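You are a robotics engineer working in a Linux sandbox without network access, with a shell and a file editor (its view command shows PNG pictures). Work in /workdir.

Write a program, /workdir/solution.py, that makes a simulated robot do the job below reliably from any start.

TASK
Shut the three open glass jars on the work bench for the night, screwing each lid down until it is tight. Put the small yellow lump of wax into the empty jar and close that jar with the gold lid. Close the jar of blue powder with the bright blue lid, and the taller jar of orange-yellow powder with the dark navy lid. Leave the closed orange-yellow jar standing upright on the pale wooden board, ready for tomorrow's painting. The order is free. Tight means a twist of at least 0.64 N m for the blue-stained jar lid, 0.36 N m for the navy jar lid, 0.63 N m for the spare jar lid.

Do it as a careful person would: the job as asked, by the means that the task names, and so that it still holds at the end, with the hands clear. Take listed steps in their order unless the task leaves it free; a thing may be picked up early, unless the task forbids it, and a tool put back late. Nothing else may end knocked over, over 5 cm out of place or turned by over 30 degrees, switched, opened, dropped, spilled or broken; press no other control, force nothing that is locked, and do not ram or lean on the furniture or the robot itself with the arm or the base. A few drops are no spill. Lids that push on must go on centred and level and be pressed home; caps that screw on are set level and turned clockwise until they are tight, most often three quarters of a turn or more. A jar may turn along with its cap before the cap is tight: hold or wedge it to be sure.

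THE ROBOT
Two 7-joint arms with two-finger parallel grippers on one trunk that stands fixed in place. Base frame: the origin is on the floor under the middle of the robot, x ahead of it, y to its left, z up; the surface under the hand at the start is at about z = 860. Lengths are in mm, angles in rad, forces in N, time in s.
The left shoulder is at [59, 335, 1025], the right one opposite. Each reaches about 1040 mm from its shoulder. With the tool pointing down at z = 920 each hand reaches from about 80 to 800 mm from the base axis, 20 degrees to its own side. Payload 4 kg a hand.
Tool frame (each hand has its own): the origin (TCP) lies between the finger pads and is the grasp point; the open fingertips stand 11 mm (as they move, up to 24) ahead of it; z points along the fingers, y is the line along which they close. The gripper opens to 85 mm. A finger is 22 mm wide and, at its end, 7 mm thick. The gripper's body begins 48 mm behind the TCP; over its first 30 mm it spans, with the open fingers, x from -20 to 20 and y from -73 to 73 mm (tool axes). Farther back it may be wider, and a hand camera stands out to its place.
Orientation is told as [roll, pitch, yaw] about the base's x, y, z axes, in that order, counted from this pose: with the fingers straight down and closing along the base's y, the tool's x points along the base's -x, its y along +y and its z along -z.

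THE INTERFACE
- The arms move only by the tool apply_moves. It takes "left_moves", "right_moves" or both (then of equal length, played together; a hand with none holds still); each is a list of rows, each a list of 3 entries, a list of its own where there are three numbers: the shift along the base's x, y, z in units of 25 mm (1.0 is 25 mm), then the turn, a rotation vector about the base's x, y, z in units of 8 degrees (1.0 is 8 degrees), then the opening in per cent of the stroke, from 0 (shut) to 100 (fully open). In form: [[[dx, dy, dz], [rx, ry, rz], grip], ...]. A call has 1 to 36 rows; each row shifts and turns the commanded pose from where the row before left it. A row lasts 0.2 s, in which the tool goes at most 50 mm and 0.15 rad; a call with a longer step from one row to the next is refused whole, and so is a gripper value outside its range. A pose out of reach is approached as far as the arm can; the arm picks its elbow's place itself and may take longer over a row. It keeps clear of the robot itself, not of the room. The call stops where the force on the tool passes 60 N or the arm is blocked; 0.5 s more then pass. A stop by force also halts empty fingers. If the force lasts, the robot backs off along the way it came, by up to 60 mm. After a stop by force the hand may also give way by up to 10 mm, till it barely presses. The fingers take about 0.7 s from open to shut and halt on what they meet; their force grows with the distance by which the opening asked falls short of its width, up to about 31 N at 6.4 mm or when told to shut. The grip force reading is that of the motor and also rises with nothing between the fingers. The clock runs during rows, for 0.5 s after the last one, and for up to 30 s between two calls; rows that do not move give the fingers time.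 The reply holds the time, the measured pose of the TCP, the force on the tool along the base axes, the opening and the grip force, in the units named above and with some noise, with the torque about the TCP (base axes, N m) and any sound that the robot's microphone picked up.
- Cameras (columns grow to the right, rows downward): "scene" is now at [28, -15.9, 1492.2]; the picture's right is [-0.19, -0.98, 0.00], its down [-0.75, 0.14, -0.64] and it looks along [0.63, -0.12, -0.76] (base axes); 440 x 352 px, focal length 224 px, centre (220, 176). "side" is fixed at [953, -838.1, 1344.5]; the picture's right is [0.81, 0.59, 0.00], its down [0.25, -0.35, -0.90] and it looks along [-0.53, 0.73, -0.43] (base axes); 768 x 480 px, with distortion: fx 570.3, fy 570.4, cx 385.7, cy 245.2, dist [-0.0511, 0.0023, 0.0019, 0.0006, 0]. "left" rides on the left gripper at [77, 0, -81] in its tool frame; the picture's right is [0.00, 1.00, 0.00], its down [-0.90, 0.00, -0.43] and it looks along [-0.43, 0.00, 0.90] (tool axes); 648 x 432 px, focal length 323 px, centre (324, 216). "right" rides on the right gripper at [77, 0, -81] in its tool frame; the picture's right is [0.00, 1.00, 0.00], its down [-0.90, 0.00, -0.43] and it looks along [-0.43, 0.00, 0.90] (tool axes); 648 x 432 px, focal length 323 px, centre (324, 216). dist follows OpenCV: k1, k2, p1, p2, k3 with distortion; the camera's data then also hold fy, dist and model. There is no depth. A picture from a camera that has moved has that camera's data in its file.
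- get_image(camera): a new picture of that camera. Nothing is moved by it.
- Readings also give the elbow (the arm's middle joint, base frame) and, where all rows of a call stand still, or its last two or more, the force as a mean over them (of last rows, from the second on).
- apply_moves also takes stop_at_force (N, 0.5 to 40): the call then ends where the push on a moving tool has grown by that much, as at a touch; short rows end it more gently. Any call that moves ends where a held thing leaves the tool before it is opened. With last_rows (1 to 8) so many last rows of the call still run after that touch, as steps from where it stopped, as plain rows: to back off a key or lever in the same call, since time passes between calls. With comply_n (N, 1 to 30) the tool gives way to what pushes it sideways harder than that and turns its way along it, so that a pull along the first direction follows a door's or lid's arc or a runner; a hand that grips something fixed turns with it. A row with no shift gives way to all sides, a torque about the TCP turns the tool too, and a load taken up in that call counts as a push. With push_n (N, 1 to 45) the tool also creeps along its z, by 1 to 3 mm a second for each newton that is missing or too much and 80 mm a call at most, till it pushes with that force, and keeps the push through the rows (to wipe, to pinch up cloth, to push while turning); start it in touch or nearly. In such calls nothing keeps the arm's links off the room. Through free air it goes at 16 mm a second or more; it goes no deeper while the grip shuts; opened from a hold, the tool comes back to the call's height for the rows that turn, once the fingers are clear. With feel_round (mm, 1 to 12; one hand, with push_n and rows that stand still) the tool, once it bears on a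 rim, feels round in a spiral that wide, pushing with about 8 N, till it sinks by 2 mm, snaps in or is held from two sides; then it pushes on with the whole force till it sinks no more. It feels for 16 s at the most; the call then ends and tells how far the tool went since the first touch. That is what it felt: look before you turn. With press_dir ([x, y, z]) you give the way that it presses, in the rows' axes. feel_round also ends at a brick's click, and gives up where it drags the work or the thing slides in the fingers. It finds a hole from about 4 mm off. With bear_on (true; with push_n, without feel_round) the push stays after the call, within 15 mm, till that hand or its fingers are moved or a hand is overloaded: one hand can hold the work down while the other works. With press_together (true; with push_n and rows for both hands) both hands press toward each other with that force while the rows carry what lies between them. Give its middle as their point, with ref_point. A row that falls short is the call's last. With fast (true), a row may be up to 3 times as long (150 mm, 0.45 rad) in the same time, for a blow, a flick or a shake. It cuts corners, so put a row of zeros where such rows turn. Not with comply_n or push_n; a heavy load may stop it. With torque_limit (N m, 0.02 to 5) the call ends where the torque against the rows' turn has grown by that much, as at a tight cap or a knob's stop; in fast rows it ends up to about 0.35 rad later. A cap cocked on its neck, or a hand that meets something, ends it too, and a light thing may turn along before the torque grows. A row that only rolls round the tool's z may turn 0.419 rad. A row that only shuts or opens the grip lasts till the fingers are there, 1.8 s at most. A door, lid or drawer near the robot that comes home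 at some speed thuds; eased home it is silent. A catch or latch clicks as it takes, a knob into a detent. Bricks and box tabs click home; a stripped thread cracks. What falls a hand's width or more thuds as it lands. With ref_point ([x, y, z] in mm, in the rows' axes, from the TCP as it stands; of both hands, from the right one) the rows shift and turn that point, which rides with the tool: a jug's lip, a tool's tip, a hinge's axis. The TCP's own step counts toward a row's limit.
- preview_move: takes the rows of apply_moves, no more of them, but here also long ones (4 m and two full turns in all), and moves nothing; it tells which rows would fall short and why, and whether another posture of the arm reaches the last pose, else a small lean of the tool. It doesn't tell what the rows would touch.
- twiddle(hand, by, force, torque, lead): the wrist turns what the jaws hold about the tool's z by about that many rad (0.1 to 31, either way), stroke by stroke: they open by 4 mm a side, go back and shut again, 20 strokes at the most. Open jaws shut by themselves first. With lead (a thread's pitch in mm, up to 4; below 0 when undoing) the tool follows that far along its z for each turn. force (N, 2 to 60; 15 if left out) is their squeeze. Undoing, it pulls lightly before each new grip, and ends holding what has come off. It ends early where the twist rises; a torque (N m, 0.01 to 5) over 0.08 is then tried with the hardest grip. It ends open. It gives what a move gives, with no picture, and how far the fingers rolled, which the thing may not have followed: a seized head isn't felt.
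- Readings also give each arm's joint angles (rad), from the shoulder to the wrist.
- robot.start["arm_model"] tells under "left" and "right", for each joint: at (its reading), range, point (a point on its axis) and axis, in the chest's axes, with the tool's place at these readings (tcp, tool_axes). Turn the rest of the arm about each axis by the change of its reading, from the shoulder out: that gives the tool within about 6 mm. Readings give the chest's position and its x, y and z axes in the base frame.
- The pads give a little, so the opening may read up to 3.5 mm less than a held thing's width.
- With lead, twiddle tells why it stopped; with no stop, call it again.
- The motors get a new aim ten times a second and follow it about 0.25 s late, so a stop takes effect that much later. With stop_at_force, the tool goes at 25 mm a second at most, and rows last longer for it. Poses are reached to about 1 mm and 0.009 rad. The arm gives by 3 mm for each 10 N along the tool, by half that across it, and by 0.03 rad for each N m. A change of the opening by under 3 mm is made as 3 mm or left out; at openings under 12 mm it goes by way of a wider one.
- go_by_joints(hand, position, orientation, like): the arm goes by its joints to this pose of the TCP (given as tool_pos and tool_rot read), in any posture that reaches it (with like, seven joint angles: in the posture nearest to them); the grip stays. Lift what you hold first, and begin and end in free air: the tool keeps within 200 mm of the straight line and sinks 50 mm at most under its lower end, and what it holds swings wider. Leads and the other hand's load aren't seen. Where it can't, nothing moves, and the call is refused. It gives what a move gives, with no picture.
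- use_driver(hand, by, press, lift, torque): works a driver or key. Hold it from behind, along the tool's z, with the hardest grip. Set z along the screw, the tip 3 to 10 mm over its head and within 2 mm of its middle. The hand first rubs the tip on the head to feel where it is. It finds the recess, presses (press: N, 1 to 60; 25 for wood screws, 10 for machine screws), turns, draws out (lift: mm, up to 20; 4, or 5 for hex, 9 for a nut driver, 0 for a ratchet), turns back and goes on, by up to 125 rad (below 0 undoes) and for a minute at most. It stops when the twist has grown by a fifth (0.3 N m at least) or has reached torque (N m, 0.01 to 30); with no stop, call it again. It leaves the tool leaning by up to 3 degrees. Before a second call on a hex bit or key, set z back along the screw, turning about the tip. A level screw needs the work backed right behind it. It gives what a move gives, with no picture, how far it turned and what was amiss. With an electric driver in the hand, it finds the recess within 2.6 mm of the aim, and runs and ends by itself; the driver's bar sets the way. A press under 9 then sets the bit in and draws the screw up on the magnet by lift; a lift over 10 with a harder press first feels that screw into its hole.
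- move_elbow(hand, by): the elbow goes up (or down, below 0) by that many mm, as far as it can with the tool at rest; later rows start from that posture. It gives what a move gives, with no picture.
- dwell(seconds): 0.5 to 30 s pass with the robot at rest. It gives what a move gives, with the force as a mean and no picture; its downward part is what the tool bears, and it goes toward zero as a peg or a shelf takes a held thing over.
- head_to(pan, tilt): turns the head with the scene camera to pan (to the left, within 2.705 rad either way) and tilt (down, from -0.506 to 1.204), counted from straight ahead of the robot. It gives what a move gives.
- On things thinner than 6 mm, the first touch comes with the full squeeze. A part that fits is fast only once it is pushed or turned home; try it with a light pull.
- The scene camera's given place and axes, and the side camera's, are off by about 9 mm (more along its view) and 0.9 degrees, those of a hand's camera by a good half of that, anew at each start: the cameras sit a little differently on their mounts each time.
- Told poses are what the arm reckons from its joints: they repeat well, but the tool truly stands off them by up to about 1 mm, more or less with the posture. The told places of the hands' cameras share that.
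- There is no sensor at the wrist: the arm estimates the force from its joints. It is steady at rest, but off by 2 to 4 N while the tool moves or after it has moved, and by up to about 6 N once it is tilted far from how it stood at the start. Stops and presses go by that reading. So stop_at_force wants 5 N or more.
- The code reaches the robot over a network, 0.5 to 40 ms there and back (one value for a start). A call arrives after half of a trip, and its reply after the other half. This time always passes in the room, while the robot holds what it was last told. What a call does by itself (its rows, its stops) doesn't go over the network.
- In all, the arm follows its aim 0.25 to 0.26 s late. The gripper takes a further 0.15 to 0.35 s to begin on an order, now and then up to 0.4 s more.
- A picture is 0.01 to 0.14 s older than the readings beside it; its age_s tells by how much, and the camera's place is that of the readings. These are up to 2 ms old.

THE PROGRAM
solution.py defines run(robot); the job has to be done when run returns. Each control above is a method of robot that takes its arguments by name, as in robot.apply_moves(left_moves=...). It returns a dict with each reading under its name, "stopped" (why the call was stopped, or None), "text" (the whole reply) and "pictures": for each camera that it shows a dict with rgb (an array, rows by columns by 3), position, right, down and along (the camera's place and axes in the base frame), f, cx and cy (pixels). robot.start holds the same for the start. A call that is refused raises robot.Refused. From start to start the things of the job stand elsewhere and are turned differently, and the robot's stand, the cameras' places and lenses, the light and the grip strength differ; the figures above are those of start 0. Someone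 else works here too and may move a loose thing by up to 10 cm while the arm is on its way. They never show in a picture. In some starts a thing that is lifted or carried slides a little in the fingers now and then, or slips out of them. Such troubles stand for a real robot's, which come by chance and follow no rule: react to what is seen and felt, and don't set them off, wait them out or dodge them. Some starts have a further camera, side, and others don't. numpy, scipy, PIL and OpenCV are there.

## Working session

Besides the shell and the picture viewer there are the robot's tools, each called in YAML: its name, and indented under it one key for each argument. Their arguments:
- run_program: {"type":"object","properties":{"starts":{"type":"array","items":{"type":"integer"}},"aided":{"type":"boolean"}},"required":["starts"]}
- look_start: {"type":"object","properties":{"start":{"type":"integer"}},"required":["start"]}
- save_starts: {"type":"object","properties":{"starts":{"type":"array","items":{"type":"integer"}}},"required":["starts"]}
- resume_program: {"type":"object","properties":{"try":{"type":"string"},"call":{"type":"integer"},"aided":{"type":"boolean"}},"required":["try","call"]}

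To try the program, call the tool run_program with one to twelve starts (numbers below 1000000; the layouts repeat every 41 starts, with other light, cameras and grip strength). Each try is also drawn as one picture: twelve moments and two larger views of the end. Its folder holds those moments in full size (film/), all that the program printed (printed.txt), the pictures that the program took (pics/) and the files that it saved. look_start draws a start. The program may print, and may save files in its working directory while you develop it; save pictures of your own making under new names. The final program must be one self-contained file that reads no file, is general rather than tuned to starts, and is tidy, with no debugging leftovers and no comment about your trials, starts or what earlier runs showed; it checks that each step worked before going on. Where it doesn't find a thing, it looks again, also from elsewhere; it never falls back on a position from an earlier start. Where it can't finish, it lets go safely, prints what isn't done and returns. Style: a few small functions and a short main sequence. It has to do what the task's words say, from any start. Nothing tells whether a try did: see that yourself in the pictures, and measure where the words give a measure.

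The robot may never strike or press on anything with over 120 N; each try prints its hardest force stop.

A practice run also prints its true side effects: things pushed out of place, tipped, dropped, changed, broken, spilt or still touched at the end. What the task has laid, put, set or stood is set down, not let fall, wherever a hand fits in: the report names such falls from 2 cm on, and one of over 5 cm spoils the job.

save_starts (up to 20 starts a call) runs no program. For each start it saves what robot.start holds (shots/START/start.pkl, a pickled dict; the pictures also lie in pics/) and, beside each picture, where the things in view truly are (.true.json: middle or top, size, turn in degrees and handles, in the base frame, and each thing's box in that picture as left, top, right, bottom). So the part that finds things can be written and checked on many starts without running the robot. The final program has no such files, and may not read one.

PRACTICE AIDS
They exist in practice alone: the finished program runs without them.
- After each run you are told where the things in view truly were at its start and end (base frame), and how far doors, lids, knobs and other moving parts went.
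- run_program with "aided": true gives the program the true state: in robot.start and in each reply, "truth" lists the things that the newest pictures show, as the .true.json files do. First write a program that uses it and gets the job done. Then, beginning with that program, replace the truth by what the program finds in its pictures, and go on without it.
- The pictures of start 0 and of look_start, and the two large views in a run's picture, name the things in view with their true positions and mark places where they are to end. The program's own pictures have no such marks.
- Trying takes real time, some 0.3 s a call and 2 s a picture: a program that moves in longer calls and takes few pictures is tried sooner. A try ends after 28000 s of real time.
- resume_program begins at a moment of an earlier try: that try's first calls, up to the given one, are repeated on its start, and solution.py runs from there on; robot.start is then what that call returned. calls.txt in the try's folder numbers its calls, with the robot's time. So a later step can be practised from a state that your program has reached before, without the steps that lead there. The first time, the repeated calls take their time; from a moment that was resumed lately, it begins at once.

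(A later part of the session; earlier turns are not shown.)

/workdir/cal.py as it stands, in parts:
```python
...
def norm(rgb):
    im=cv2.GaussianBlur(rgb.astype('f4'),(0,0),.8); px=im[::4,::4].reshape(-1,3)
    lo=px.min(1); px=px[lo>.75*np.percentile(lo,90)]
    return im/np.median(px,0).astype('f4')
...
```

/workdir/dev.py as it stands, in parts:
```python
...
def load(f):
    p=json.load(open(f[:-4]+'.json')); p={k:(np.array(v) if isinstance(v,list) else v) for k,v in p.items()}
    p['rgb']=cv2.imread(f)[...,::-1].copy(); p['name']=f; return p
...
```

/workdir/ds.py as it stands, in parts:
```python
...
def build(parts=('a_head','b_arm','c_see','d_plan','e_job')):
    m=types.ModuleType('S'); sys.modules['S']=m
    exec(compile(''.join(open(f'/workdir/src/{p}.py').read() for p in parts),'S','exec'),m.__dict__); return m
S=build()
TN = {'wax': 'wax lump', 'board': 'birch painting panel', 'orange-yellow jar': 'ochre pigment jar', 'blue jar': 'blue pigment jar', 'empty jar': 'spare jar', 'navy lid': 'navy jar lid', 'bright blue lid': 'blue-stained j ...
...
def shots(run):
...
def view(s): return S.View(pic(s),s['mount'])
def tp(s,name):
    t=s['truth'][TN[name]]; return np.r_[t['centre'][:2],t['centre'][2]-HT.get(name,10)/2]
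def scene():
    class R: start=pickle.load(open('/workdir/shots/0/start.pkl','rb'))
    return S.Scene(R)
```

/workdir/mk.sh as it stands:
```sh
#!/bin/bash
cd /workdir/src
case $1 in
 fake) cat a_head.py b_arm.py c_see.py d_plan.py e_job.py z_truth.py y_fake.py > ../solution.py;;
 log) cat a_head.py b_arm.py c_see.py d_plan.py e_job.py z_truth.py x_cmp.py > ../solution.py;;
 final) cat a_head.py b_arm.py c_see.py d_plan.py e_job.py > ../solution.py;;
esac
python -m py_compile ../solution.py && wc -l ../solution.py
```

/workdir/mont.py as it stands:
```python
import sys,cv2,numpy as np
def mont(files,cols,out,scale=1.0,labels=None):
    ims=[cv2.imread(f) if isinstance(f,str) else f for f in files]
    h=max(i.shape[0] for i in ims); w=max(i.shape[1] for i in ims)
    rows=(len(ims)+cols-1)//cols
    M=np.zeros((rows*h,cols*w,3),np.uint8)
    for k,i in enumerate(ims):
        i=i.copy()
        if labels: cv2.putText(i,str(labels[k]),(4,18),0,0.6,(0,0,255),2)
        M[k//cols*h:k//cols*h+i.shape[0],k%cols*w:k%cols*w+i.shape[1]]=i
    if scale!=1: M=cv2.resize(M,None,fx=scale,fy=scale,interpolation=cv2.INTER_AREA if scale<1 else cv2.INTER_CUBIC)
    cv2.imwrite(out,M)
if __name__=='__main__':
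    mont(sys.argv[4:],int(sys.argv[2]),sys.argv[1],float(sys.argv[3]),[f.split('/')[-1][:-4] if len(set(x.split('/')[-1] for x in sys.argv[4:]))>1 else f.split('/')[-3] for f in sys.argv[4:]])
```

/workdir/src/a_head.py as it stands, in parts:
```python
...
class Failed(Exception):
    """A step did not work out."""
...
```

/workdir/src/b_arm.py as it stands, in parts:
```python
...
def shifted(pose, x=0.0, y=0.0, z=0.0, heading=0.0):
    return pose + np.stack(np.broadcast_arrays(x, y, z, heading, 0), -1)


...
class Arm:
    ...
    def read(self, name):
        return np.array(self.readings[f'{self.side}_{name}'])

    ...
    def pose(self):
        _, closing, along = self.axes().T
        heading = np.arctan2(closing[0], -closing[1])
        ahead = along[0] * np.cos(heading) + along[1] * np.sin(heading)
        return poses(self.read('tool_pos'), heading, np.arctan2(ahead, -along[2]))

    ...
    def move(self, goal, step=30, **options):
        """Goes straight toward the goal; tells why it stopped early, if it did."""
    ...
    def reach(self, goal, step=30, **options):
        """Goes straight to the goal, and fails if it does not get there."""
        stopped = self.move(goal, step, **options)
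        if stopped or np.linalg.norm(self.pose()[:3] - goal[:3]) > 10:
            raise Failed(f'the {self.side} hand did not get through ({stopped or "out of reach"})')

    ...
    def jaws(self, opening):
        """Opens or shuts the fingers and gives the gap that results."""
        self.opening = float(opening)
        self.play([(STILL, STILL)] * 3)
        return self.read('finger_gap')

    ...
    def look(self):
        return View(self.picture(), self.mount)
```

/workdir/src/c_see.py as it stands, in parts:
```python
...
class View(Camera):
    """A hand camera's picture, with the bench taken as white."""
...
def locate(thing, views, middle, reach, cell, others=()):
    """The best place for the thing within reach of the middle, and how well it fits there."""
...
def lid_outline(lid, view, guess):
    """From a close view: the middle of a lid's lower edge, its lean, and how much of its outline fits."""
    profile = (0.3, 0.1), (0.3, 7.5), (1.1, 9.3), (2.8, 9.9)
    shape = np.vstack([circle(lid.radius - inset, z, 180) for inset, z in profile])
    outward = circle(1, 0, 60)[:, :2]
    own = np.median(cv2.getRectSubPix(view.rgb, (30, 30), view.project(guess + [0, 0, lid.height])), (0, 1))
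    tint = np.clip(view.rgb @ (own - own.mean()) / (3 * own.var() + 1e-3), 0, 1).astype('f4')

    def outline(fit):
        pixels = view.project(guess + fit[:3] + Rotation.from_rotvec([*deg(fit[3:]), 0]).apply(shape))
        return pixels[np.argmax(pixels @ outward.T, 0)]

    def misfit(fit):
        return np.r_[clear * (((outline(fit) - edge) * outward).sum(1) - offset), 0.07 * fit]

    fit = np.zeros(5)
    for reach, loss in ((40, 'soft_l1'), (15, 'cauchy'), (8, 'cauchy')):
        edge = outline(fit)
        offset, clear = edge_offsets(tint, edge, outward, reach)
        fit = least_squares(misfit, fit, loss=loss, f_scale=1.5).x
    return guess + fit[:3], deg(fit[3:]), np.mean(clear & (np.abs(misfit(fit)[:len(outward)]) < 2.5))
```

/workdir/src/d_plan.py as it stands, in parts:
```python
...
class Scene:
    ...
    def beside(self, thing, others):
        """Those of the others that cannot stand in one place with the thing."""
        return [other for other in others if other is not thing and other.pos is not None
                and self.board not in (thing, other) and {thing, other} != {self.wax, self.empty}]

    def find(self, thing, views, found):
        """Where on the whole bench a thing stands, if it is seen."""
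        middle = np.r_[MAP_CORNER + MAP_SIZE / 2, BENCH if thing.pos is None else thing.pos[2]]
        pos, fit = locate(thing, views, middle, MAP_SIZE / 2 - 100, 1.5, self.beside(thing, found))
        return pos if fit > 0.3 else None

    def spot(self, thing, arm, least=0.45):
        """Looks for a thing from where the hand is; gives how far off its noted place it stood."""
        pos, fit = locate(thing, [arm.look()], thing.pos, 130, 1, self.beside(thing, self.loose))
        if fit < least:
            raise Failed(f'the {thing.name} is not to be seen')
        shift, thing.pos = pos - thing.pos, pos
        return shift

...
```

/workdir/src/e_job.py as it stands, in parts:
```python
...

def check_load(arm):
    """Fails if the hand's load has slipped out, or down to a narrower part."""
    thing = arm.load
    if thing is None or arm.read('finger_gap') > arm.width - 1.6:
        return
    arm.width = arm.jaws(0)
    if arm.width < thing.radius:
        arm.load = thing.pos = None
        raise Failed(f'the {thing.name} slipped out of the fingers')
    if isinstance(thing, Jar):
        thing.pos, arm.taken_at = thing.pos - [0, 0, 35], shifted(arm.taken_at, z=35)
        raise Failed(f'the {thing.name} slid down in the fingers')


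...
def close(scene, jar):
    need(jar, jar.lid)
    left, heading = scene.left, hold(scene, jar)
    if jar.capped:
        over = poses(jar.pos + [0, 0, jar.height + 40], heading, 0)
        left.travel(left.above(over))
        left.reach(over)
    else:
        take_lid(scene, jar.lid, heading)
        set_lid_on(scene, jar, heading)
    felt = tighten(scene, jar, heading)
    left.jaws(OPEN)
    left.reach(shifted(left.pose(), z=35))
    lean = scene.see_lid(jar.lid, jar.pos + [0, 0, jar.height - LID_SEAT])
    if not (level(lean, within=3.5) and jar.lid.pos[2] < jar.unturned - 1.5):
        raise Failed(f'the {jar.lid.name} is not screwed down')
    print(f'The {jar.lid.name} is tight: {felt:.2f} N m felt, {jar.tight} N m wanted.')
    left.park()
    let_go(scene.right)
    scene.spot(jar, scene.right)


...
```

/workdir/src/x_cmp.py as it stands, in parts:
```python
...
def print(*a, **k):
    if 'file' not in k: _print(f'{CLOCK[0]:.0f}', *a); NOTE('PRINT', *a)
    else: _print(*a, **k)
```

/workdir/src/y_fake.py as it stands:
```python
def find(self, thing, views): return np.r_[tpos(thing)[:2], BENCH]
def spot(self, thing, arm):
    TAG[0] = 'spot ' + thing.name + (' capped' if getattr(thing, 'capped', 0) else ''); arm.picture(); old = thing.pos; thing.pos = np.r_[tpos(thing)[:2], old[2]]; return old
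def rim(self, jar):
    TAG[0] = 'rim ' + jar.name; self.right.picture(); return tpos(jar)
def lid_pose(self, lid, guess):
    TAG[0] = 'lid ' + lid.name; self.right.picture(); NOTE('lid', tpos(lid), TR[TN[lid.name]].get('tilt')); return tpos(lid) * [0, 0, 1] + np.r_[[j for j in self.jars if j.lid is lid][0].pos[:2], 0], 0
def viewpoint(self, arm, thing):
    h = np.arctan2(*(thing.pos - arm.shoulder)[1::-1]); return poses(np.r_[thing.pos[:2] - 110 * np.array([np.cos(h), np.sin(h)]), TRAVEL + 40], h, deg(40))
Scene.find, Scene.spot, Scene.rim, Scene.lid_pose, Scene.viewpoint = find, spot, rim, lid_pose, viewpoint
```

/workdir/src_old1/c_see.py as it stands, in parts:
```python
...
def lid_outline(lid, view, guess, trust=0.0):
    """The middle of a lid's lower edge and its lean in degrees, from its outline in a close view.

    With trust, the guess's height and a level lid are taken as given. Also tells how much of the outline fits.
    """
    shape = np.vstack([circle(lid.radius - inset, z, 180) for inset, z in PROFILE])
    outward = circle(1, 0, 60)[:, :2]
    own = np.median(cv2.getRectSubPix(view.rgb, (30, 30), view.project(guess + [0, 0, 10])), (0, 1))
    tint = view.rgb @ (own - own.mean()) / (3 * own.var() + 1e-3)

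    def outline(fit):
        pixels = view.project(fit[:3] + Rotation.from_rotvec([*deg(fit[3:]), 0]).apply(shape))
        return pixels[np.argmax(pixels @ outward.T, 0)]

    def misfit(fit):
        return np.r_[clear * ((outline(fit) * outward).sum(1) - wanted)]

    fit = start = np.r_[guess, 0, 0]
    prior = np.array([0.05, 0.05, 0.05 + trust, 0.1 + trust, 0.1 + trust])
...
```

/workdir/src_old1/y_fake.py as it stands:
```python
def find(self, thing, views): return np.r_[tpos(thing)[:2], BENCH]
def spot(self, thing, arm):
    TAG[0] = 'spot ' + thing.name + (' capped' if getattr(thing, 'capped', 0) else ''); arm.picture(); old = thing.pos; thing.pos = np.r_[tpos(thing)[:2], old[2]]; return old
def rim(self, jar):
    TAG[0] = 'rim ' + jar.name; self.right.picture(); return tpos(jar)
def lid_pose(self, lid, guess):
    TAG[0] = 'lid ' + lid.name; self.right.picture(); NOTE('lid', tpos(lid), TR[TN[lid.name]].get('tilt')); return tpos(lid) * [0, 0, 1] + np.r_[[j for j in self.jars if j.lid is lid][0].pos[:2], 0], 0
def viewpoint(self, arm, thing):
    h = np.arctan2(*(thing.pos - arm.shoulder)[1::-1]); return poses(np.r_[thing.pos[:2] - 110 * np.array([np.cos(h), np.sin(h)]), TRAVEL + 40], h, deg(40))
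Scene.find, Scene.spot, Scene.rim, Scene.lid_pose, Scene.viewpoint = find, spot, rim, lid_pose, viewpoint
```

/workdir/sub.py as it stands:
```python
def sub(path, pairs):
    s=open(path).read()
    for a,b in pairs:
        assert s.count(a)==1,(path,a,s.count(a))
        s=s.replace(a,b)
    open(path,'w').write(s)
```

View /workdir/v/a.png

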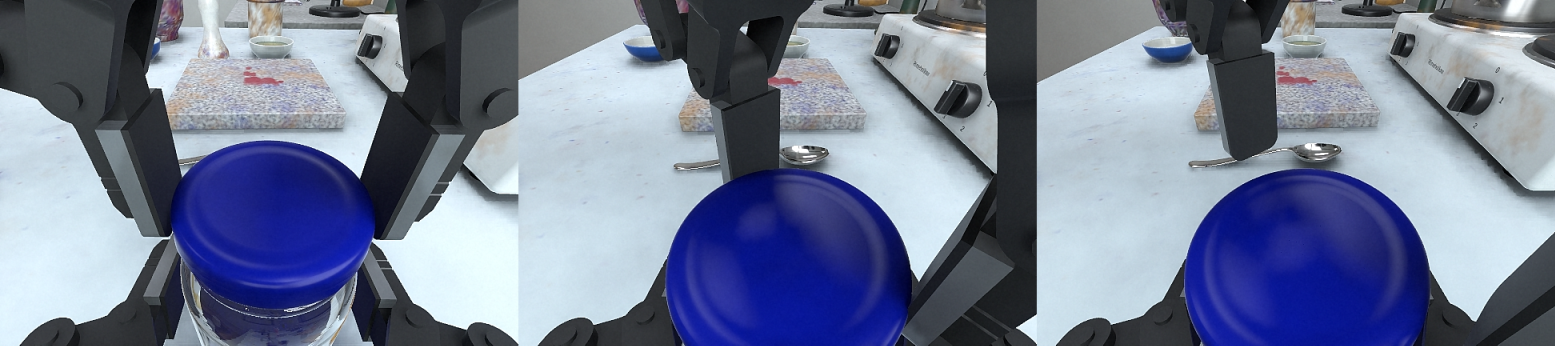

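```bash
cd /workdir; cat > lo.py <<'E'
# lid outline regression on logged shots
from ds import *
import inspect
src=''.join(open(f'/workdir/src/{p}.py').read() for p in ('a_head','b_arm','c_see'))
def variant(pairs):
    s=src
    for a,b in pairs: assert a in s; s=s.replace(a,b)
    m=types.ModuleType('V'); sys.modules['V']=m; exec(s,m.__dict__); return m
old="    tint = np.clip(view.rgb @ (own - own.mean()) / (3 * own.var() + 1e-3), 0, 1).astype('f4')\n"
def new(k): return f"    tint = view.rgb @ (own - own.mean()) / (3 * own.var() + 1e-3)\n    tint = np.clip(np.minimum(tint, {k} - tint), 0, 1).astype('f4')\n"
V={'old':variant([]),'k3':variant([(old,new(3))]),'k2.6':variant([(old,new(2.6))])}
sc=scene(); lids={j.lid.name:j.lid for j in sc.jars}
L=[s for r in sorted(glob.glob('runs/03[34]_*')+glob.glob('runs/041_*')) for s in shots(r) if s['tag'].startswith('lid')]
rng=np.random.default_rng(0); R={k:[] for k in V}
for s in L:
    lid=lids[s['tag'][4:]]; t=tp(s,lid.name); v=view(s); g=t+rng.normal(0,1.5,3)
    for k,m in V.items():
        p,l,a=m.lid_outline(lid,v,g); R[k].append([*(p-t),np.degrees(np.linalg.norm(l))-s['truth'][TN[lid.name]].get('tilt',0),a])
for k in R:
    r=np.array(R[k]); print(k,len(r),'sd',r[:,:4].std(0).round(2),'max',abs(r[:,:4]).max(0).round(1),'agree',np.sort(r[:,4])[:8].round(2),r[:,4].mean().round(3))
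o=np.array(R['old']); n=np.array(R['k3'])
for i in np.where((abs(o-n)[:,4]>0.08)|(n[:,4]<0.7))[0]: print(L[i]['run'][5:],L[i]['t'],L[i]['tag'],o[i].round(2),n[i].round(2))
E
time python lo.py
```

```text
old 344 sd [0.83 0.68 0.88 0.44] max [2.8 2.1 2.3 1.4] agree [0.67 0.68 0.73 0.77 0.78 0.78 0.78 0.8 ] 0.954
k3 344 sd [0.83 0.71 0.9  0.53] max [2.8 3.5 2.6 5.7] agree [0.73 0.77 0.78 0.78 0.78 0.8  0.8  0.82] 0.958
k2.6 344 sd [0.83 0.68 0.88 0.45] max [2.8 2.1 2.3 1.8] agree [0.77 0.78 0.78 0.78 0.8  0.8  0.82 0.82] 0.959
033_start19 149.8 lid navy lid [ 0.83  0.04 -1.04  1.05  0.82] [ 0.86 -0.11 -0.97  1.17  0.92]
033_start39 148.1 lid navy lid [0.01 1.49 0.16 0.88 0.85] [-0.01  1.36  0.2   0.99  0.95]
033_start39 188.3 lid navy lid [-0.01  1.54 -0.22  0.61  0.73] [0.04 1.21 0.27 1.14 0.83]
041_start300 205.6 lid navy lid [-0.6   1.58 -0.82  0.45  0.82] [-0.65  1.55 -0.64  0.7   0.92]
041_start306 192.0 lid navy lid [-0.97  1.51 -0.26  0.66  0.68] [-1.01  1.13  0.39  1.6   0.83]
real	0m36.057s
user	0m35.064s
sys	0m0.976s
```

```bash
cd /workdir; cat > lo2.py <<'E'
exec(open('lo.py').read().split("rng=np")[0])
V={'old':variant([]),'k2.6':variant([(old,new(2.6))]),'k2.3':variant([(old,new(2.3))])}
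for seed in (1,2):
  rng=np.random.default_rng(seed); R={k:[] for k in V}
  for s in L:
    lid=lids[s['tag'][4:]]; t=tp(s,lid.name); v=view(s); g=t+rng.normal(0,2,3)
    for k,m in V.items():
        p,l,a=m.lid_outline(lid,v,g); R[k].append([*(p-t),np.degrees(np.linalg.norm(l))-s['truth'][TN[lid.name]].get('tilt',0),a])
  for k in R:
    r=np.array(R[k]); print(k,len(r),'sd',r[:,:4].std(0).round(2),'max',abs(r[:,:4]).max(0).round(1),'agree',np.sort(r[:,4])[:8].round(2),r[:,4].mean().round(3))
# last looks: spot first
E=[]
for s in L:
    lid=lids[s['tag'][4:]]; jar=[j for j in sc.jars if j.lid is lid][0]; t=tp(s,lid.name); jp=tp(s,jar.name)
    if t[2]-jp[2]>jar.height-6.5: continue
    v=view(s); jar.capped=True; h=s['pose'][3]; jar.pos=jp+15*np.r_[np.cos(h),np.sin(h),0]
    p,f=S.locate(jar,[v],jar.pos,130,1); d=p-jp
    row=[d[0]*np.cos(h)+d[1]*np.sin(h),-d[0]*np.sin(h)+d[1]*np.cos(h),f]
    for g in (p,jar.pos):
        q,l,a=V['k2.6'].lid_outline(lid,v,g+[0,0,jar.height-4.7]); row+=[np.linalg.norm(q-t),np.degrees(np.linalg.norm(l)),a]
    E.append(row)
E=np.array(E); print(len(E)); print(E.min(0).round(2),np.median(E,0).round(2),E.max(0).round(2),sep='\n')
E
time python lo2.py
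```

```text
old 344 sd [0.83 0.7  0.89 0.52] max [2.8 3.2 2.3 5.5] agree [0.57 0.68 0.73 0.77 0.78 0.78 0.8  0.8 ] 0.952
k2.6 344 sd [0.83 0.68 0.88 0.45] max [2.8 2.1 2.3 1.9] agree [0.77 0.78 0.78 0.8  0.8  0.8  0.82 0.82] 0.958
k2.3 344 sd [0.83 0.68 0.88 0.45] max [2.8 2.1 2.3 1.6] agree [0.77 0.78 0.78 0.8  0.8  0.8  0.82 0.82] 0.959
old 344 sd [0.83 0.71 0.92 0.63] max [2.8 3.2 3.5 7. ] agree [0.5  0.57 0.73 0.77 0.77 0.78 0.8  0.8 ] 0.952
k2.6 344 sd [0.83 0.68 0.88 0.45] max [2.8 2.1 2.3 1.8] agree [0.77 0.77 0.78 0.8  0.8  0.82 0.82 0.82] 0.959
k2.3 344 sd [0.83 0.68 0.88 0.45] max [2.8 2.1 2.3 1.6] agree [0.77 0.77 0.78 0.8  0.8  0.82 0.82 0.82] 0.959
64
[ 0.3  -2.42  0.69  0.53  0.08  0.85  0.52  0.03  0.57]
[3.18 0.12 0.76 1.57 0.55 0.97 1.68 0.61 0.95]
[10.56  1.49  0.81  2.77  1.79  1.    9.53  8.36  1.  ]
real	1m16.768s
user	1m16.595s
sys	0m1.940s
```

```bash
cd /workdir; python - <<'E'
from sub import sub
sub('src/c_see.py',[("""    tint = np.clip(view.rgb @ (own - own.mean()) / (3 * own.var() + 1e-3), 0, 1).astype('f4')
""","""    strength = view.rgb @ (own - own.mean()) / (3 * own.var() + 1e-3)
    tint = np.clip(np.minimum(strength, 2.5 - strength), 0, 1).astype('f4')   # a far brighter blue is not the navy lid
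""")])
sub('src/d_plan.py',[('''        """Where on the whole bench a thing stands, if it is seen."""
        middle = np.r_[MAP_CORNER + MAP_SIZE / 2, BENCH if thing.pos is None else thing.pos[2]]
        pos, fit = locate(thing, views, middle, MAP_SIZE / 2 - 100, 1.5, self.beside(thing, found))
        return pos if fit > 0.3 else None
''','''        """Where on the bench or on the board a thing stands, if it is seen."""
        areas = [(np.r_[MAP_CORNER + MAP_SIZE / 2, BENCH], MAP_SIZE / 2 - 100)]
        if self.board in found and self.board.pos is not None:
            areas.append((self.board.pos + [0, 0, self.board.height], 50))
        places = [locate(thing, views, *area, 1.5, self.beside(thing, found)) for area in areas]
        pos, fit = max(places, key=lambda place: place[1])
        return pos if fit > 0.3 else None
''')])
sub('src/e_job.py',[('''def check_load(arm):
    """Fails if the hand's load has slipped out, or down to a narrower part."""
    thing = arm.load
    if thing is None or arm.read('finger_gap') > arm.width - 1.6:
        return
    arm.width = arm.jaws(0)
    if arm.width < thing.radius:
        arm.load = thing.pos = None
        raise Failed(f'the {thing.name} slipped out of the fingers')
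    if isinstance(thing, Jar):
        thing.pos, arm.taken_at = thing.pos - [0, 0, 35], shifted(arm.taken_at, z=35)
        raise Failed(f'the {thing.name} slid down in the fingers')
''','''def hangs_by_lid(arm, jar):
    """Whether the hand's camera sees a closed jar hang lower than it was taken; the gap hardly shows that."""
    views = [arm.look()]
    held, sunk = (locate(jar, views, jar.pos - [0, 0, drop], 15, 1)[1] for drop in (0, 28))
    return sunk > held


def check_load(arm):
    """Fails if the hand's load has slipped out, or if a jar has slid down to its neck or lid."""
    thing = arm.load
    narrower = thing is not None and arm.read('finger_gap') < arm.width - 1.6
    if narrower:
        arm.width = arm.jaws(0)
        if arm.width < thing.radius:
            arm.load = thing.pos = None
            raise Failed(f'the {thing.name} slipped out of the fingers')
    if isinstance(thing, Jar) and (narrower or thing.capped and hangs_by_lid(arm, thing)):
        thing.pos, arm.taken_at = thing.pos - [0, 0, 35], shifted(arm.taken_at, z=35)
        raise Failed(f'the {thing.name} slid down in the fingers')
'''),
("""    left.reach(shifted(left.pose(), z=35))
    lean =""","""    left.move(shifted(left.pose(), z=35))
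    scene.spot(jar, scene.right)          # it may have crept in the holding hand
    lean =""")])
E
cat > hb.py <<'E'
from ds import *
sc=scene(); jar=sc.tall; jar.capped=True
for r,pos in (('043',[659,91,860]),('042',[591.4,-378.5,860+42.6])):
    f=sorted(glob.glob(f'runs/{r}_start304/pics/*right.png'))[-1]; j=json.load(open(f[:-4]+'.json')); 
    p=dict(j,rgb=cv2.imread(f)[...,::-1].copy()); v=S.View(p,np.zeros(6)); jar.pos=np.array(pos,float)
    print(r,[(d,round(S.locate(jar,[v],jar.pos-[0,0,d],15,1)[1],2)) for d in (-7,0,7,14,21,28,35)])
E
python hb.py
```

```text
043 [(-7, 0.7), (0, 0.81), (7, 0.84), (14, 0.79), (21, 0.66), (28, 0.52), (35, 0.43)]
042 [(-7, 0.44), (0, 0.53), (7, 0.63), (14, 0.73), (21, 0.85), (28, 0.94), (35, 0.9)]
```

```bash
cd /workdir; ./mk.sh log; awk 'length>120' src/[a-e]_*.py
```

```text
1088 ../solution.py
```

run_program:
  starts: [312,313,314,315,316,317,318,319]
  aided: true

```text
start 312: the program ran to its end; ended at 646 s after 412 calls; force stops 0; side effects: none; picture: runs/047_start312/film.png
truly, at the start (base frame, mm): wax lump middle [517.0, -72.0, 865.0], turned -83.0 degrees; spare jar middle [710.0, 146.0, 903.0], turned 92.0 degrees; blue pigment jar middle [575.0, 237.0, 903.0], turned 27.0 degrees; ochre pigment jar middle [599.0, -147.0, 918.0], turned 75.0 degrees; birch painting panel middle [436.0, -371.0, 869.0], turned 24.0 degrees; spare jar lid middle [430.0, 300.0, 865.0], turned -90.0 degrees; navy jar lid middle [490.0, 50.0, 865.0], turned -90.0 degrees; blue-stained jar lid middle [530.0, 350.0, 865.0], turned -90.0 degrees; white tissue middle [647.0, -74.0, 861.0], its own corners [[618.0, 0.0, 861.0], [577.0, -112.0, 860.0], [675.0, -148.0, 860.0], [716.0, -36.0,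 862.0]], 100% lying open; lilac tissue middle [649.0, -53.0, 860.0], its own corners [[627.0, 24.0, 860.0], [576.0, -84.0, 860.0], [671.0, -129.0, 860.0], [722.0, -21.0, 860.0]], 100% lying open; pencil middle [671.0, 8.0, 863.0], turned 157.0 degrees
truly, at the end (base frame, mm): wax lump middle [700.0, 132.0, 870.0], turned 96.0 degrees; spare jar middle [708.0, 146.0, 903.0], turned 93.0 degrees; blue pigment jar middle [575.0, 236.0, 903.0], turned 26.0 degrees; ochre pigment jar middle [433.0, -374.0, 936.0], turned 74.0 degrees; birch painting panel middle [436.0, -371.0, 869.0], turned 24.0 degrees; navy jar lid middle [433.0, -374.0, 991.0], turned 141.0 degrees; blue-stained jar lid middle [575.0, 236.0, 943.0], turned 171.0 degrees; batch stamp middle [530.0, -520.0, 899.0], turned -90.0 degrees; recipe card middle [380.0, -580.0, 860.0], its own corners [[338.0, -519.0, 860.0], [347.0, -646.0, 860.0], [422.0, -641.0, 860.0], [413.0, -514.0, 860.0]], 100% lying open
truly, parts that move: right hot plate heat dial turns from 210 (shut) to 0 (open) degrees: 210 at the start, 210 to 210 on the way, 210 at the end
228 The navy lid is tight: 0.99 N m felt, 0.36 N m wanted.
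449 The gold lid is tight: 1.07 N m felt, 0.63 N m wanted.
624 The bright blue lid is tight: 1.06 N m felt, 0.64 N m wanted.

start 313: the program ran to its end; ended at 2112 s after 1005 calls; force stops 0; side effects: none; picture: runs/047_start313/film.png
truly, at the start (base frame, mm): wax lump middle [323.0, -2.0, 865.0], turned -150.0 degrees; spare jar middle [428.0, 133.0, 903.0], turned -10.0 degrees; blue pigment jar middle [635.0, 259.0, 903.0], turned 139.0 degrees; ochre pigment jar middle [867.0, -144.0, 918.0], turned 88.0 degrees; birch painting panel middle [721.0, -384.0, 869.0], turned 120.0 degrees; navy jar lid middle [490.0, 0.0, 865.0], turned -90.0 degrees; spare jar lid middle [430.0, 250.0, 865.0], turned -90.0 degrees; blue-stained jar lid middle [530.0, 300.0, 865.0], turned -90.0 degrees; white tissue middle [647.0, -124.0, 861.0], its own corners [[618.0, -50.0, 861.0], [577.0, -162.0, 860.0], [675.0, -198.0, 860.0], [716.0, -86.0, 862.0]], 100% lying open; lilac tissue middle [649.0, -103.0, 860.0], its own corners [[627.0, -26.0, 860.0], [576.0, -135.0, 860.0], [671.0, -179.0, 860.0], [722.0, -71.0, 860.0]], 100% lying open; pencil middle [671.0, -42.0, 863.0], turned 157.0 degrees; pigment spoon middle [650.0, 375.0, 867.0], turned 5.0 degrees
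truly, at the end (base frame, mm): wax lump middle [435.0, 132.0, 870.0], turned -153.0 degrees; spare jar middle [428.0, 130.0, 903.0], turned -23.0 degrees; blue pigment jar middle [582.0, 92.0, 903.0], turned 140.0 degrees; ochre pigment jar middle [723.0, -388.0, 936.0], turned 91.0 degrees; birch painting panel middle [721.0, -384.0, 869.0], turned 120.0 degrees; spare jar lid middle [428.0, 130.0, 943.0], turned 161.0 degrees; batch stamp middle [530.0, -570.0, 899.0], turned -90.0 degrees; navy jar lid middle [723.0, -388.0, 991.0], turned -164.0 degrees; recipe card middle [380.0, -630.0, 860.0], its own corners [[338.0, -569.0, 860.0], [346.0, -696.0, 860.0], [422.0, -691.0, 860.0], [413.0, -564.0, 860.0]], 100% lying open; weighing dish middle [450.0, 690.0, 875.0], turned -90.0 degrees
truly, parts that move: right hot plate heat dial turns from 210 (shut) to 0 (open) degrees: 210 at the start, 210 to 210 on the way, 210 at the end
223 The navy lid is tight: 0.87 N m felt, 0.36 N m wanted.
254 While trying to stand the orange-yellow jar on the board: the orange-yellow jar slid down in the fingers.
395 While trying to stand the orange-yellow jar on the board: the orange-yellow jar slid down in the fingers.
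550 While trying to stand the orange-yellow jar on the board: the orange-yellow jar slid down in the fingers.
694 While trying to stand the orange-yellow jar on the board: the orange-yellow jar slid down in the fingers.
840 While trying to stand the orange-yellow jar on the board: the orange-yellow jar slid down in the fingers.
1172 The gold lid is tight: 0.82 N m felt, 0.63 N m wanted.
1297 The bright blue lid is tight: 1.15 N m felt, 0.64 N m wanted.
1333 While trying to put the blue jar back: the blue jar slid down in the fingers.
1458 While trying to put the blue jar back: the blue jar slid down in the fingers.
1585 While trying to put the blue jar back: the blue jar slid down in the fingers.
1712 While trying to put the blue jar back: the blue jar slid down in the fingers.
1837 While trying to put the blue jar back: the blue jar slid down in the fingers.
1968 While trying to put the blue jar back: the blue jar slid down in the fingers.
2098 While trying to put the blue jar back: the blue jar slid down in the fingers.
2105 Not done: put the blue jar back.

start 314: the program ran to its end; ended at 601 s after 349 calls; force stops 0; side effects: none; picture: runs/047_start314/film.png
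truly, at the start (base frame, mm): wax lump middle [513.0, -185.0, 865.0], turned 169.0 degrees; spare jar middle [457.0, 167.0, 903.0], turned -29.0 degrees; blue pigment jar middle [831.0, 386.0, 903.0], turned -60.0 degrees; ochre pigment jar middle [731.0, 211.0, 918.0], turned -82.0 degrees; birch painting panel middle [825.0, -236.0, 869.0], turned 169.0 degrees; navy jar lid middle [540.0, 50.0, 865.0], turned -90.0 degrees; spare jar lid middle [480.0, 300.0, 865.0], turned -90.0 degrees
truly, at the end (base frame, mm): wax lump middle [437.0, 172.0, 869.0], turned 9.0 degrees; spare jar middle [458.0, 168.0, 903.0], turned -30.0 degrees; blue pigment jar middle [831.0, 388.0, 903.0], turned -57.0 degrees; ochre pigment jar middle [828.0, -238.0, 936.0], turned -90.0 degrees; birch painting panel middle [825.0, -236.0, 869.0], turned 169.0 degrees; spare jar lid middle [458.0, 168.0, 943.0], turned -179.0 degrees; recipe card middle [430.0, -580.0, 860.0], its own corners [[388.0, -519.0, 860.0], [396.0, -646.0, 860.0], [472.0, -641.0, 860.0], [463.0, -514.0, 860.0]], 100% lying open; batch stamp middle [580.0, -520.0, 899.0], turned -90.0 degrees
truly, parts that move: right hot plate heat dial turns from 210 (shut) to 0 (open) degrees: 210 at the start, 210 to 210 on the way, 210 at the end; left hot plate heat dial turns from 210 (shut) to 0 (open) degrees: 210 at the start, 210 to 210 on the way, 210 at the end
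211 The navy lid is tight: 0.86 N m felt, 0.36 N m wanted.
402 The gold lid is tight: 1.23 N m felt, 0.63 N m wanted.
536 The bright blue lid is tight: 1.24 N m felt, 0.64 N m wanted.

start 315: the program ran to its end; ended at 3134 s after 1409 calls; force stops 0; side effects: none; picture: runs/047_start315/film.png
truly, at the start (base frame, mm): wax lump middle [492.0, -55.0, 865.0], turned -176.0 degrees; spare jar middle [727.0, 255.0, 903.0], turned 163.0 degrees; blue pigment jar middle [767.0, 134.0, 903.0], turned 38.0 degrees; ochre pigment jar middle [801.0, -254.0, 918.0], turned 36.0 degrees; birch painting panel middle [550.0, -337.0, 869.0], turned -116.0 degrees; spare jar lid middle [480.0, 250.0, 865.0], turned -90.0 degrees; blue-stained jar lid middle [580.0, 300.0, 865.0], turned -90.0 degrees; navy jar lid middle [540.0, 0.0, 865.0], turned -90.0 degrees; white tissue middle [697.0, -124.0, 861.0], its own corners [[668.0, -50.0, 861.0], [627.0, -162.0, 860.0], [725.0, -198.0, 860.0], [766.0, -86.0, 862.0]], 100% lying open; lilac tissue middle [699.0, -103.0, 860.0], its own corners [[677.0, -26.0, 860.0], [626.0, -135.0, 860.0], [721.0, -179.0, 860.0], [772.0, -71.0, 860.0]], 100% lying open; pencil middle [721.0, -42.0, 863.0], turned 157.0 degrees; pigment spoon middle [700.0, 375.0, 867.0], turned 5.0 degrees
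truly, at the end (base frame, mm): wax lump middle [716.0, 272.0, 869.0], turned -121.0 degrees; spare jar middle [727.0, 254.0, 903.0], turned 150.0 degrees; blue pigment jar middle [766.0, 133.0, 903.0], turned 35.0 degrees; ochre pigment jar middle [622.0, 195.0, 918.0], turned 32.0 degrees; birch painting panel middle [550.0, -337.0, 869.0], turned -116.0 degrees; navy jar lid middle [622.0, 195.0, 973.0], turned 173.0 degrees; batch stamp middle [580.0, -570.0, 899.0], turned -90.0 degrees; recipe card middle [430.0, -630.0, 860.0], its own corners [[388.0, -569.0, 860.0], [396.0, -696.0, 860.0], [472.0, -691.0, 860.0], [463.0, -564.0, 860.0]], 100% lying open
truly, parts that move: right hot plate heat dial turns from 210 (shut) to 0 (open) degrees: 210 at the start, 210 to 210 on the way, 210 at the end
240 The navy lid is tight: 0.79 N m felt, 0.36 N m wanted.
269 While trying to stand the orange-yellow jar on the board: the orange-yellow jar slid down in the fingers.
406 While trying to stand the orange-yellow jar on the board: the orange-yellow jar slid down in the fingers.
540 While trying to stand the orange-yellow jar on the board: the orange-yellow jar slid down in the fingers.
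671 While trying to stand the orange-yellow jar on the board: the orange-yellow jar slid down in the fingers.
804 While trying to stand the orange-yellow jar on the board: the orange-yellow jar slid down in the fingers.
937 While trying to stand the orange-yellow jar on the board: the orange-yellow jar slid down in the fingers.
1063 While trying to stand the orange-yellow jar on the board: the orange-yellow jar slid down in the fingers.
1074 Not done: stand the orange-yellow jar on the board.
1248 The gold lid is tight: 0.89 N m felt, 0.63 N m wanted.
1416 The bright blue lid is tight: 1.05 N m felt, 0.64 N m wanted.
1456 While trying to put the blue jar back: the blue jar slid down in the fingers.
1605 While trying to put the blue jar back: the blue jar slid down in the fingers.
1753 While trying to put the blue jar back: the blue jar slid down in the fingers.
1889 While trying to put the blue jar back: the blue jar slid down in the fingers.
2026 While trying to put the blue jar back: the blue jar slid down in the fingers.
2170 While trying to put the blue jar back: the blue jar slid down in the fingers.
2332 While trying to leave the orange-yellow jar on the board: the orange-yellow jar slid down in the fingers.
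2469 While trying to leave the orange-yellow jar on the board: the orange-yellow jar slid down in the fingers.
2605 While trying to leave the orange-yellow jar on the board: the orange-yellow jar slid down in the fingers.
2733 While trying to leave the orange-yellow jar on the board: the orange-yellow jar slid down in the fingers.
2864 While trying to leave the orange-yellow jar on the board: the orange-yellow jar slid down in the fingers.
2997 While trying to leave the orange-yellow jar on the board: the orange-yellow jar slid down in the fingers.
3123 While trying to leave the orange-yellow jar on the board: the orange-yellow jar slid down in the fingers.
3134 Not done: leave the orange-yellow jar on the board.

start 316: the program ran to its end; ended at 2911 s after 1210 calls; force stops 0; side effects: none; picture: runs/047_start316/film.png
truly, at the start (base frame, mm): wax lump middle [257.0, -266.0, 865.0], turned -111.0 degrees; spare jar middle [482.0, 128.0, 903.0], turned 144.0 degrees; blue pigment jar middle [626.0, 244.0, 903.0], turned 79.0 degrees; ochre pigment jar middle [627.0, 29.0, 918.0], turned -104.0 degrees; birch painting panel middle [402.0, -395.0, 869.0], turned -123.0 degrees; navy jar lid middle [440.0, -50.0, 865.0], turned -90.0 degrees; white tissue middle [597.0, -174.0, 861.0], its own corners [[568.0, -100.0, 861.0], [527.0, -212.0, 860.0], [625.0, -248.0, 860.0], [666.0, -136.0, 862.0]], 100% lying open; lilac tissue middle [599.0, -153.0, 860.0], its own corners [[577.0, -76.0, 860.0], [526.0, -185.0, 860.0], [621.0, -229.0, 860.0], [672.0, -121.0, 860.0]], 100% lying open; spare jar lid middle [380.0, 200.0, 865.0], turned -90.0 degrees; pencil middle [621.0, -92.0, 863.0], turned 157.0 degrees; blue-stained jar lid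 middle [480.0, 250.0, 865.0], turned -90.0 degrees; pigment spoon middle [600.0, 325.0, 867.0], turned 5.0 degrees; tin of yellow wax middle [811.0, -92.0, 918.0], turned -90.0 degrees; typed paper slip middle [730.0, 59.0, 860.0], its own corners [[734.0, 76.0, 860.0], [721.0, 45.0, 860.0], [726.0, 43.0, 860.0], [739.0, 74.0, 860.0]], 100% lying open
truly, at the end (base frame, mm): wax lump middle [492.0, 119.0, 870.0], turned -125.0 degrees; spare jar middle [481.0, 125.0, 903.0], turned 132.0 degrees; blue pigment jar middle [345.0, 210.0, 903.0], turned 76.0 degrees; ochre pigment jar middle [626.0, 30.0, 918.0], turned -114.0 degrees; birch painting panel middle [402.0, -395.0, 869.0], turned -123.0 degrees; blue-stained jar lid middle [345.0, 210.0, 943.0], turned 180.0 degrees; spare jar lid middle [481.0, 125.0, 943.0], turned 160.0 degrees; batch stamp middle [480.0, -620.0, 899.0], turned -90.0 degrees; granite grinding slab middle [615.0, 485.0, 870.0], turned -87.0 degrees; pigment spoon middle [600.0, 325.0, 867.0], turned 5.0 degrees; recipe card middle [330.0, -680.0, 860.0], its own corners [[288.0, -619.0, 860.0], [296.0, -746.0, 860.0], [372.0, -741.0, 860.0], [363.0, -614.0, 860.0]], 100% lying open
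truly, parts that move: right hot plate heat dial turns from 210 (shut) to 0 (open) degrees: 210 at the start, 210 to 210 on the way, 210 at the end; left hot plate heat dial turns from 210 (shut) to 0 (open) degrees: 210 at the start, 210 to 210 on the way, 210 at the end
198 The navy lid is tight: 0.88 N m felt, 0.36 N m wanted.
229 While trying to stand the orange-yellow jar on the board: the orange-yellow jar slid down in the fingers.
364 While trying to stand the orange-yellow jar on the board: the orange-yellow jar slid down in the fingers.
498 While trying to stand the orange-yellow jar on the board: the orange-yellow jar slid down in the fingers.
628 While trying to stand the orange-yellow jar on the board: the orange-yellow jar slid down in the fingers.
761 While trying to stand the orange-yellow jar on the board: the orange-yellow jar slid down in the fingers.
895 While trying to stand the orange-yellow jar on the board: the orange-yellow jar slid down in the fingers.
1024 While trying to stand the orange-yellow jar on the board: the orange-yellow jar slid down in the fingers.
1034 Not done: stand the orange-yellow jar on the board.
1175 The gold lid is tight: 0.99 N m felt, 0.63 N m wanted.
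1319 The bright blue lid is tight: 1.07 N m felt, 0.64 N m wanted.
1352 While trying to put the blue jar back: the blue jar slid down in the fingers.
1478 While trying to put the blue jar back: the blue jar slid down in the fingers.
1605 While trying to put the blue jar back: the blue jar slid down in the fingers.
1729 While trying to put the blue jar back: the blue jar slid down in the fingers.
1856 While trying to put the blue jar back: the blue jar slid down in the fingers.
1985 While trying to put the blue jar back: the blue jar slid down in the fingers.
2107 While trying to put the blue jar back: the blue jar slid down in the fingers.
2116 Not done: put the blue jar back.
2130 While trying to leave the orange-yellow jar on the board: the orange-yellow jar slid down in the fingers.
2259 While trying to leave the orange-yellow jar on the board: the orange-yellow jar slid down in the fingers.
2388 While trying to leave the orange-yellow jar on the board: the orange-yellow jar slid down in the fingers.
2513 While trying to leave the orange-yellow jar on the board: the orange-yellow jar slid down in the fingers.
2645 While trying to leave the orange-yellow jar on the board: the orange-yellow jar slid down in the fingers.
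2776 While trying to leave the orange-yellow jar on the board: the orange-yellow jar slid down in the fingers.
2901 While trying to leave the orange-yellow jar on the board: the orange-yellow jar slid down in the fingers.
2911 Not done: leave the orange-yellow jar on the board.

start 317: the program ran to its end; ended at 518 s after 296 calls; force stops 0; side effects: none; picture: runs/047_start317/film.png
truly, at the start (base frame, mm): wax lump middle [567.0, 82.0, 865.0], turned -36.0 degrees; spare jar middle [551.0, 211.0, 903.0], turned -32.0 degrees; blue pigment jar middle [699.0, 287.0, 903.0], turned 174.0 degrees; ochre pigment jar middle [875.0, -137.0, 918.0], turned 137.0 degrees; birch painting panel middle [600.0, -296.0, 869.0], turned 73.0 degrees; navy jar lid middle [490.0, 50.0, 865.0], turned -90.0 degrees; spare jar lid middle [430.0, 300.0, 865.0], turned -90.0 degrees; white tissue middle [647.0, -74.0, 861.0], its own corners [[618.0, 0.0, 861.0], [577.0, -112.0, 860.0], [675.0, -148.0, 860.0], [716.0, -36.0, 862.0]], 100% lying open; lilac tissue middle [649.0, -53.0, 860.0], its own corners [[627.0, 24.0, 860.0], [576.0, -85.0, 860.0], [671.0, -129.0, 860.0], [722.0, -21.0, 860.0]], 100% lying open; pencil middle [671.0, 8.0, 863.0], turned 157.0 degrees; blue-stained jar lid middle [530.0, 350.0, 865.0], turned -90.0 degrees
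truly, at the end (base frame, mm): wax lump middle [552.0, 211.0, 870.0], turned -31.0 degrees; spare jar middle [550.0, 211.0, 903.0], turned -32.0 degrees; blue pigment jar middle [699.0, 287.0, 903.0], turned 174.0 degrees; ochre pigment jar middle [602.0, -294.0, 936.0], turned 138.0 degrees; birch painting panel middle [600.0, -296.0, 869.0], turned 73.0 degrees; navy jar lid middle [602.0, -294.0, 991.0], turned -159.0 degrees; spare jar lid middle [550.0, 211.0, 943.0], turned -178.0 degrees; batch stamp middle [530.0, -520.0, 899.0], turned -90.0 degrees; recipe card middle [380.0, -580.0, 860.0], its own corners [[338.0, -519.0, 860.0], [346.0, -646.0, 860.0], [422.0, -641.0, 860.0], [413.0, -514.0, 860.0]], 100% lying open; blue-stained jar lid middle [699.0, 287.0, 943.0], turned 152.0 degrees
truly, parts that move: right hot plate heat dial turns from 210 (shut) to 0 (open) degrees: 210 at the start, 210 to 210 on the way, 210 at the end
225 The navy lid is tight: 1.33 N m felt, 0.36 N m wanted.
408 The gold lid is tight: 1.33 N m felt, 0.63 N m wanted.
495 The bright blue lid is tight: 1.36 N m felt, 0.64 N m wanted.

start 318: the program ran to its end; ended at 1468 s after 621 calls; force stops 0; side effects: none; picture: runs/047_start318/film.png
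truly, at the start (base frame, mm): wax lump middle [355.0, -189.0, 865.0], turned -133.0 degrees; spare jar middle [394.0, 0.0, 903.0], turned 63.0 degrees; blue pigment jar middle [605.0, 155.0, 903.0], turned 175.0 degrees; ochre pigment jar middle [736.0, -224.0, 918.0], turned -106.0 degrees; birch painting panel middle [522.0, -374.0, 869.0], turned -7.0 degrees; spare jar lid middle [430.0, 250.0, 865.0], turned -90.0 degrees; blue-stained jar lid middle [530.0, 300.0, 865.0], turned -90.0 degrees; navy jar lid middle [490.0, 0.0, 865.0], turned -90.0 degrees; white tissue middle [647.0, -124.0, 861.0], its own corners [[618.0, -50.0, 861.0], [577.0, -162.0, 860.0], [675.0, -198.0, 860.0], [716.0, -86.0, 862.0]], 100% lying open; lilac tissue middle [649.0, -103.0, 860.0], its own corners [[627.0, -26.0, 860.0], [576.0, -134.0, 860.0], [671.0, -179.0, 860.0], [722.0, -71.0, 860.0]], 100% lying open; pigment spoon middle [650.0, 375.0, 867.0], turned 5.0 degrees; pencil middle [671.0, -42.0, 863.0], turned 157.0 degrees
truly, at the end (base frame, mm): wax lump middle [416.0, -4.0, 870.0], turned 3.0 degrees; spare jar middle [395.0, -1.0, 903.0], turned 66.0 degrees; blue pigment jar middle [606.0, 156.0, 903.0], turned 169.0 degrees; ochre pigment jar middle [528.0, -376.0, 936.0], turned -113.0 degrees; birch painting panel middle [522.0, -374.0, 869.0], turned -7.0 degrees; navy jar lid middle [528.0, -376.0, 991.0], turned 152.0 degrees; spare jar lid middle [430.0, 250.0, 865.0], turned -90.0 degrees; batch stamp middle [530.0, -570.0, 899.0], turned -90.0 degrees; recipe card middle [380.0, -630.0, 860.0], its own corners [[338.0, -569.0, 860.0], [347.0, -696.0, 860.0], [422.0, -691.0, 860.0], [413.0, -564.0, 860.0]], 100% lying open; blue-stained jar lid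 middle [606.0, 156.0, 943.0], turned -168.0 degrees; weighing dish middle [450.0, 690.0, 875.0], turned -90.0 degrees
truly, parts that move: right hot plate heat dial turns from 210 (shut) to 0 (open) degrees: 210 at the start, 210 to 210 on the way, 210 at the end
133 While trying to close the orange-yellow jar: the orange-yellow jar slid down in the fingers.
366 The navy lid is tight: 1.08 N m felt, 0.36 N m wanted.
488 While trying to put the wax into the empty jar: the wax slipped out of the fingers.
611 While trying to put the wax into the empty jar: the wax is not to be seen.
727 While trying to put the wax into the empty jar: the wax is not to be seen.
846 While trying to put the wax into the empty jar: the wax is not to be seen.
965 While trying to put the wax into the empty jar: the wax is not to be seen.
1079 While trying to put the wax into the empty jar: the wax is not to be seen.
1198 While trying to put the wax into the empty jar: the wax is not to be seen.
1203 Not done: put the wax into the empty jar.
1203 Not done: close the jar with the wax.
1221 While trying to put the jar with the wax back: the empty jar slid down in the fingers.
1447 The bright blue lid is tight: 1.28 N m felt, 0.64 N m wanted.

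start 319: the program ran to its end; ended at 2180 s after 959 calls; force stops 0; side effects: none; picture: runs/047_start319/film.png
truly, at the start (base frame, mm): wax lump middle [281.0, 20.0, 865.0], turned 81.0 degrees; spare jar middle [410.0, 93.0, 903.0], turned -17.0 degrees; blue pigment jar middle [716.0, 229.0, 903.0], turned -88.0 degrees; ochre pigment jar middle [630.0, 93.0, 918.0], turned 76.0 degrees; birch painting panel middle [442.0, -474.0, 869.0], turned 90.0 degrees; spare jar lid middle [380.0, 200.0, 865.0], turned -90.0 degrees; navy jar lid middle [440.0, -50.0, 865.0], turned -90.0 degrees; blue-stained jar lid middle [480.0, 250.0, 865.0], turned -90.0 degrees; pigment spoon middle [600.0, 325.0, 867.0], turned 5.0 degrees; lilac tissue middle [599.0, -153.0, 860.0], its own corners [[577.0, -76.0, 860.0], [526.0, -185.0, 860.0], [621.0, -229.0, 860.0], [672.0, -121.0, 860.0]], 100% lying open; white tissue middle [597.0, -174.0, 861.0], its own corners [[568.0, -100.0, 861.0], [527.0, -212.0, 860.0], [625.0, -248.0, 860.0], [666.0, -136.0, 862.0]], 100% lying open; pencil middle [621.0, -92.0, 863.0], turned 157.0 degrees; granite grinding slab middle [615.0, 485.0, 870.0], turned -87.0 degrees
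truly, at the end (base frame, mm): wax lump middle [419.0, 98.0, 870.0], turned 114.0 degrees; spare jar middle [411.0, 91.0, 903.0], turned -22.0 degrees; blue pigment jar middle [686.0, 176.0, 903.0], turned -124.0 degrees; ochre pigment jar middle [444.0, -467.0, 936.0], turned 74.0 degrees; birch painting panel middle [442.0, -474.0, 869.0], turned 90.0 degrees; navy jar lid middle [444.0, -467.0, 991.0], turned -168.0 degrees; batch stamp middle [480.0, -620.0, 899.0], turned -90.0 degrees; spare jar lid middle [411.0, 91.0, 943.0], turned 178.0 degrees; granite grinding slab middle [615.0, 485.0, 870.0], turned -87.0 degrees; pigment spoon middle [600.0, 325.0, 867.0], turned 5.0 degrees; porcelain muller middle [535.0, 660.0, 911.0], turned -90.0 degrees; recipe card middle [330.0, -680.0, 860.0], its own corners [[288.0, -619.0, 860.0], [296.0, -746.0, 860.0], [372.0, -741.0, 860.0], [363.0, -614.0, 860.0]], 100% lying open
truly, parts that move: right hot plate heat dial turns from 210 (shut) to 0 (open) degrees: 210 at the start, 210 to 210 on the way, 210 at the end; left hot plate heat dial turns from 210 (shut) to 0 (open) degrees: 210 at the start, 210 to 210 on the way, 210 at the end
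196 The navy lid is tight: 0.85 N m felt, 0.36 N m wanted.
398 The gold lid is tight: 0.92 N m felt, 0.63 N m wanted.
582 The bright blue lid is tight: 0.90 N m felt, 0.64 N m wanted.
612 While trying to put the blue jar back: the blue jar slid down in the fingers.
741 While trying to put the blue jar back: the blue jar slid down in the fingers.
869 While trying to put the blue jar back: the blue jar slid down in the fingers.
996 While trying to put the blue jar back: the blue jar slid down in the fingers.
1124 While trying to put the blue jar back: the blue jar slid down in the fingers.
1257 While trying to put the blue jar back: the blue jar slid down in the fingers.
1385 While trying to put the blue jar back: the blue jar slid down in the fingers.
1396 Not done: put the blue jar back.
1408 While trying to leave the orange-yellow jar on the board: the fingers missed the orange-yellow jar.
1538 While trying to leave the orange-yellow jar on the board: the fingers missed the orange-yellow jar.
1666 While trying to leave the orange-yellow jar on the board: the fingers missed the orange-yellow jar.
1790 While trying to leave the orange-yellow jar on the board: the fingers missed the orange-yellow jar.
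1920 While trying to leave the orange-yellow jar on the board: the fingers missed the orange-yellow jar.
2048 While trying to leave the orange-yellow jar on the board: the fingers missed the orange-yellow jar.
2171 While trying to leave the orange-yellow jar on the board: the fingers missed the orange-yellow jar.
2180 Not done: leave the orange-yellow jar on the board.
```

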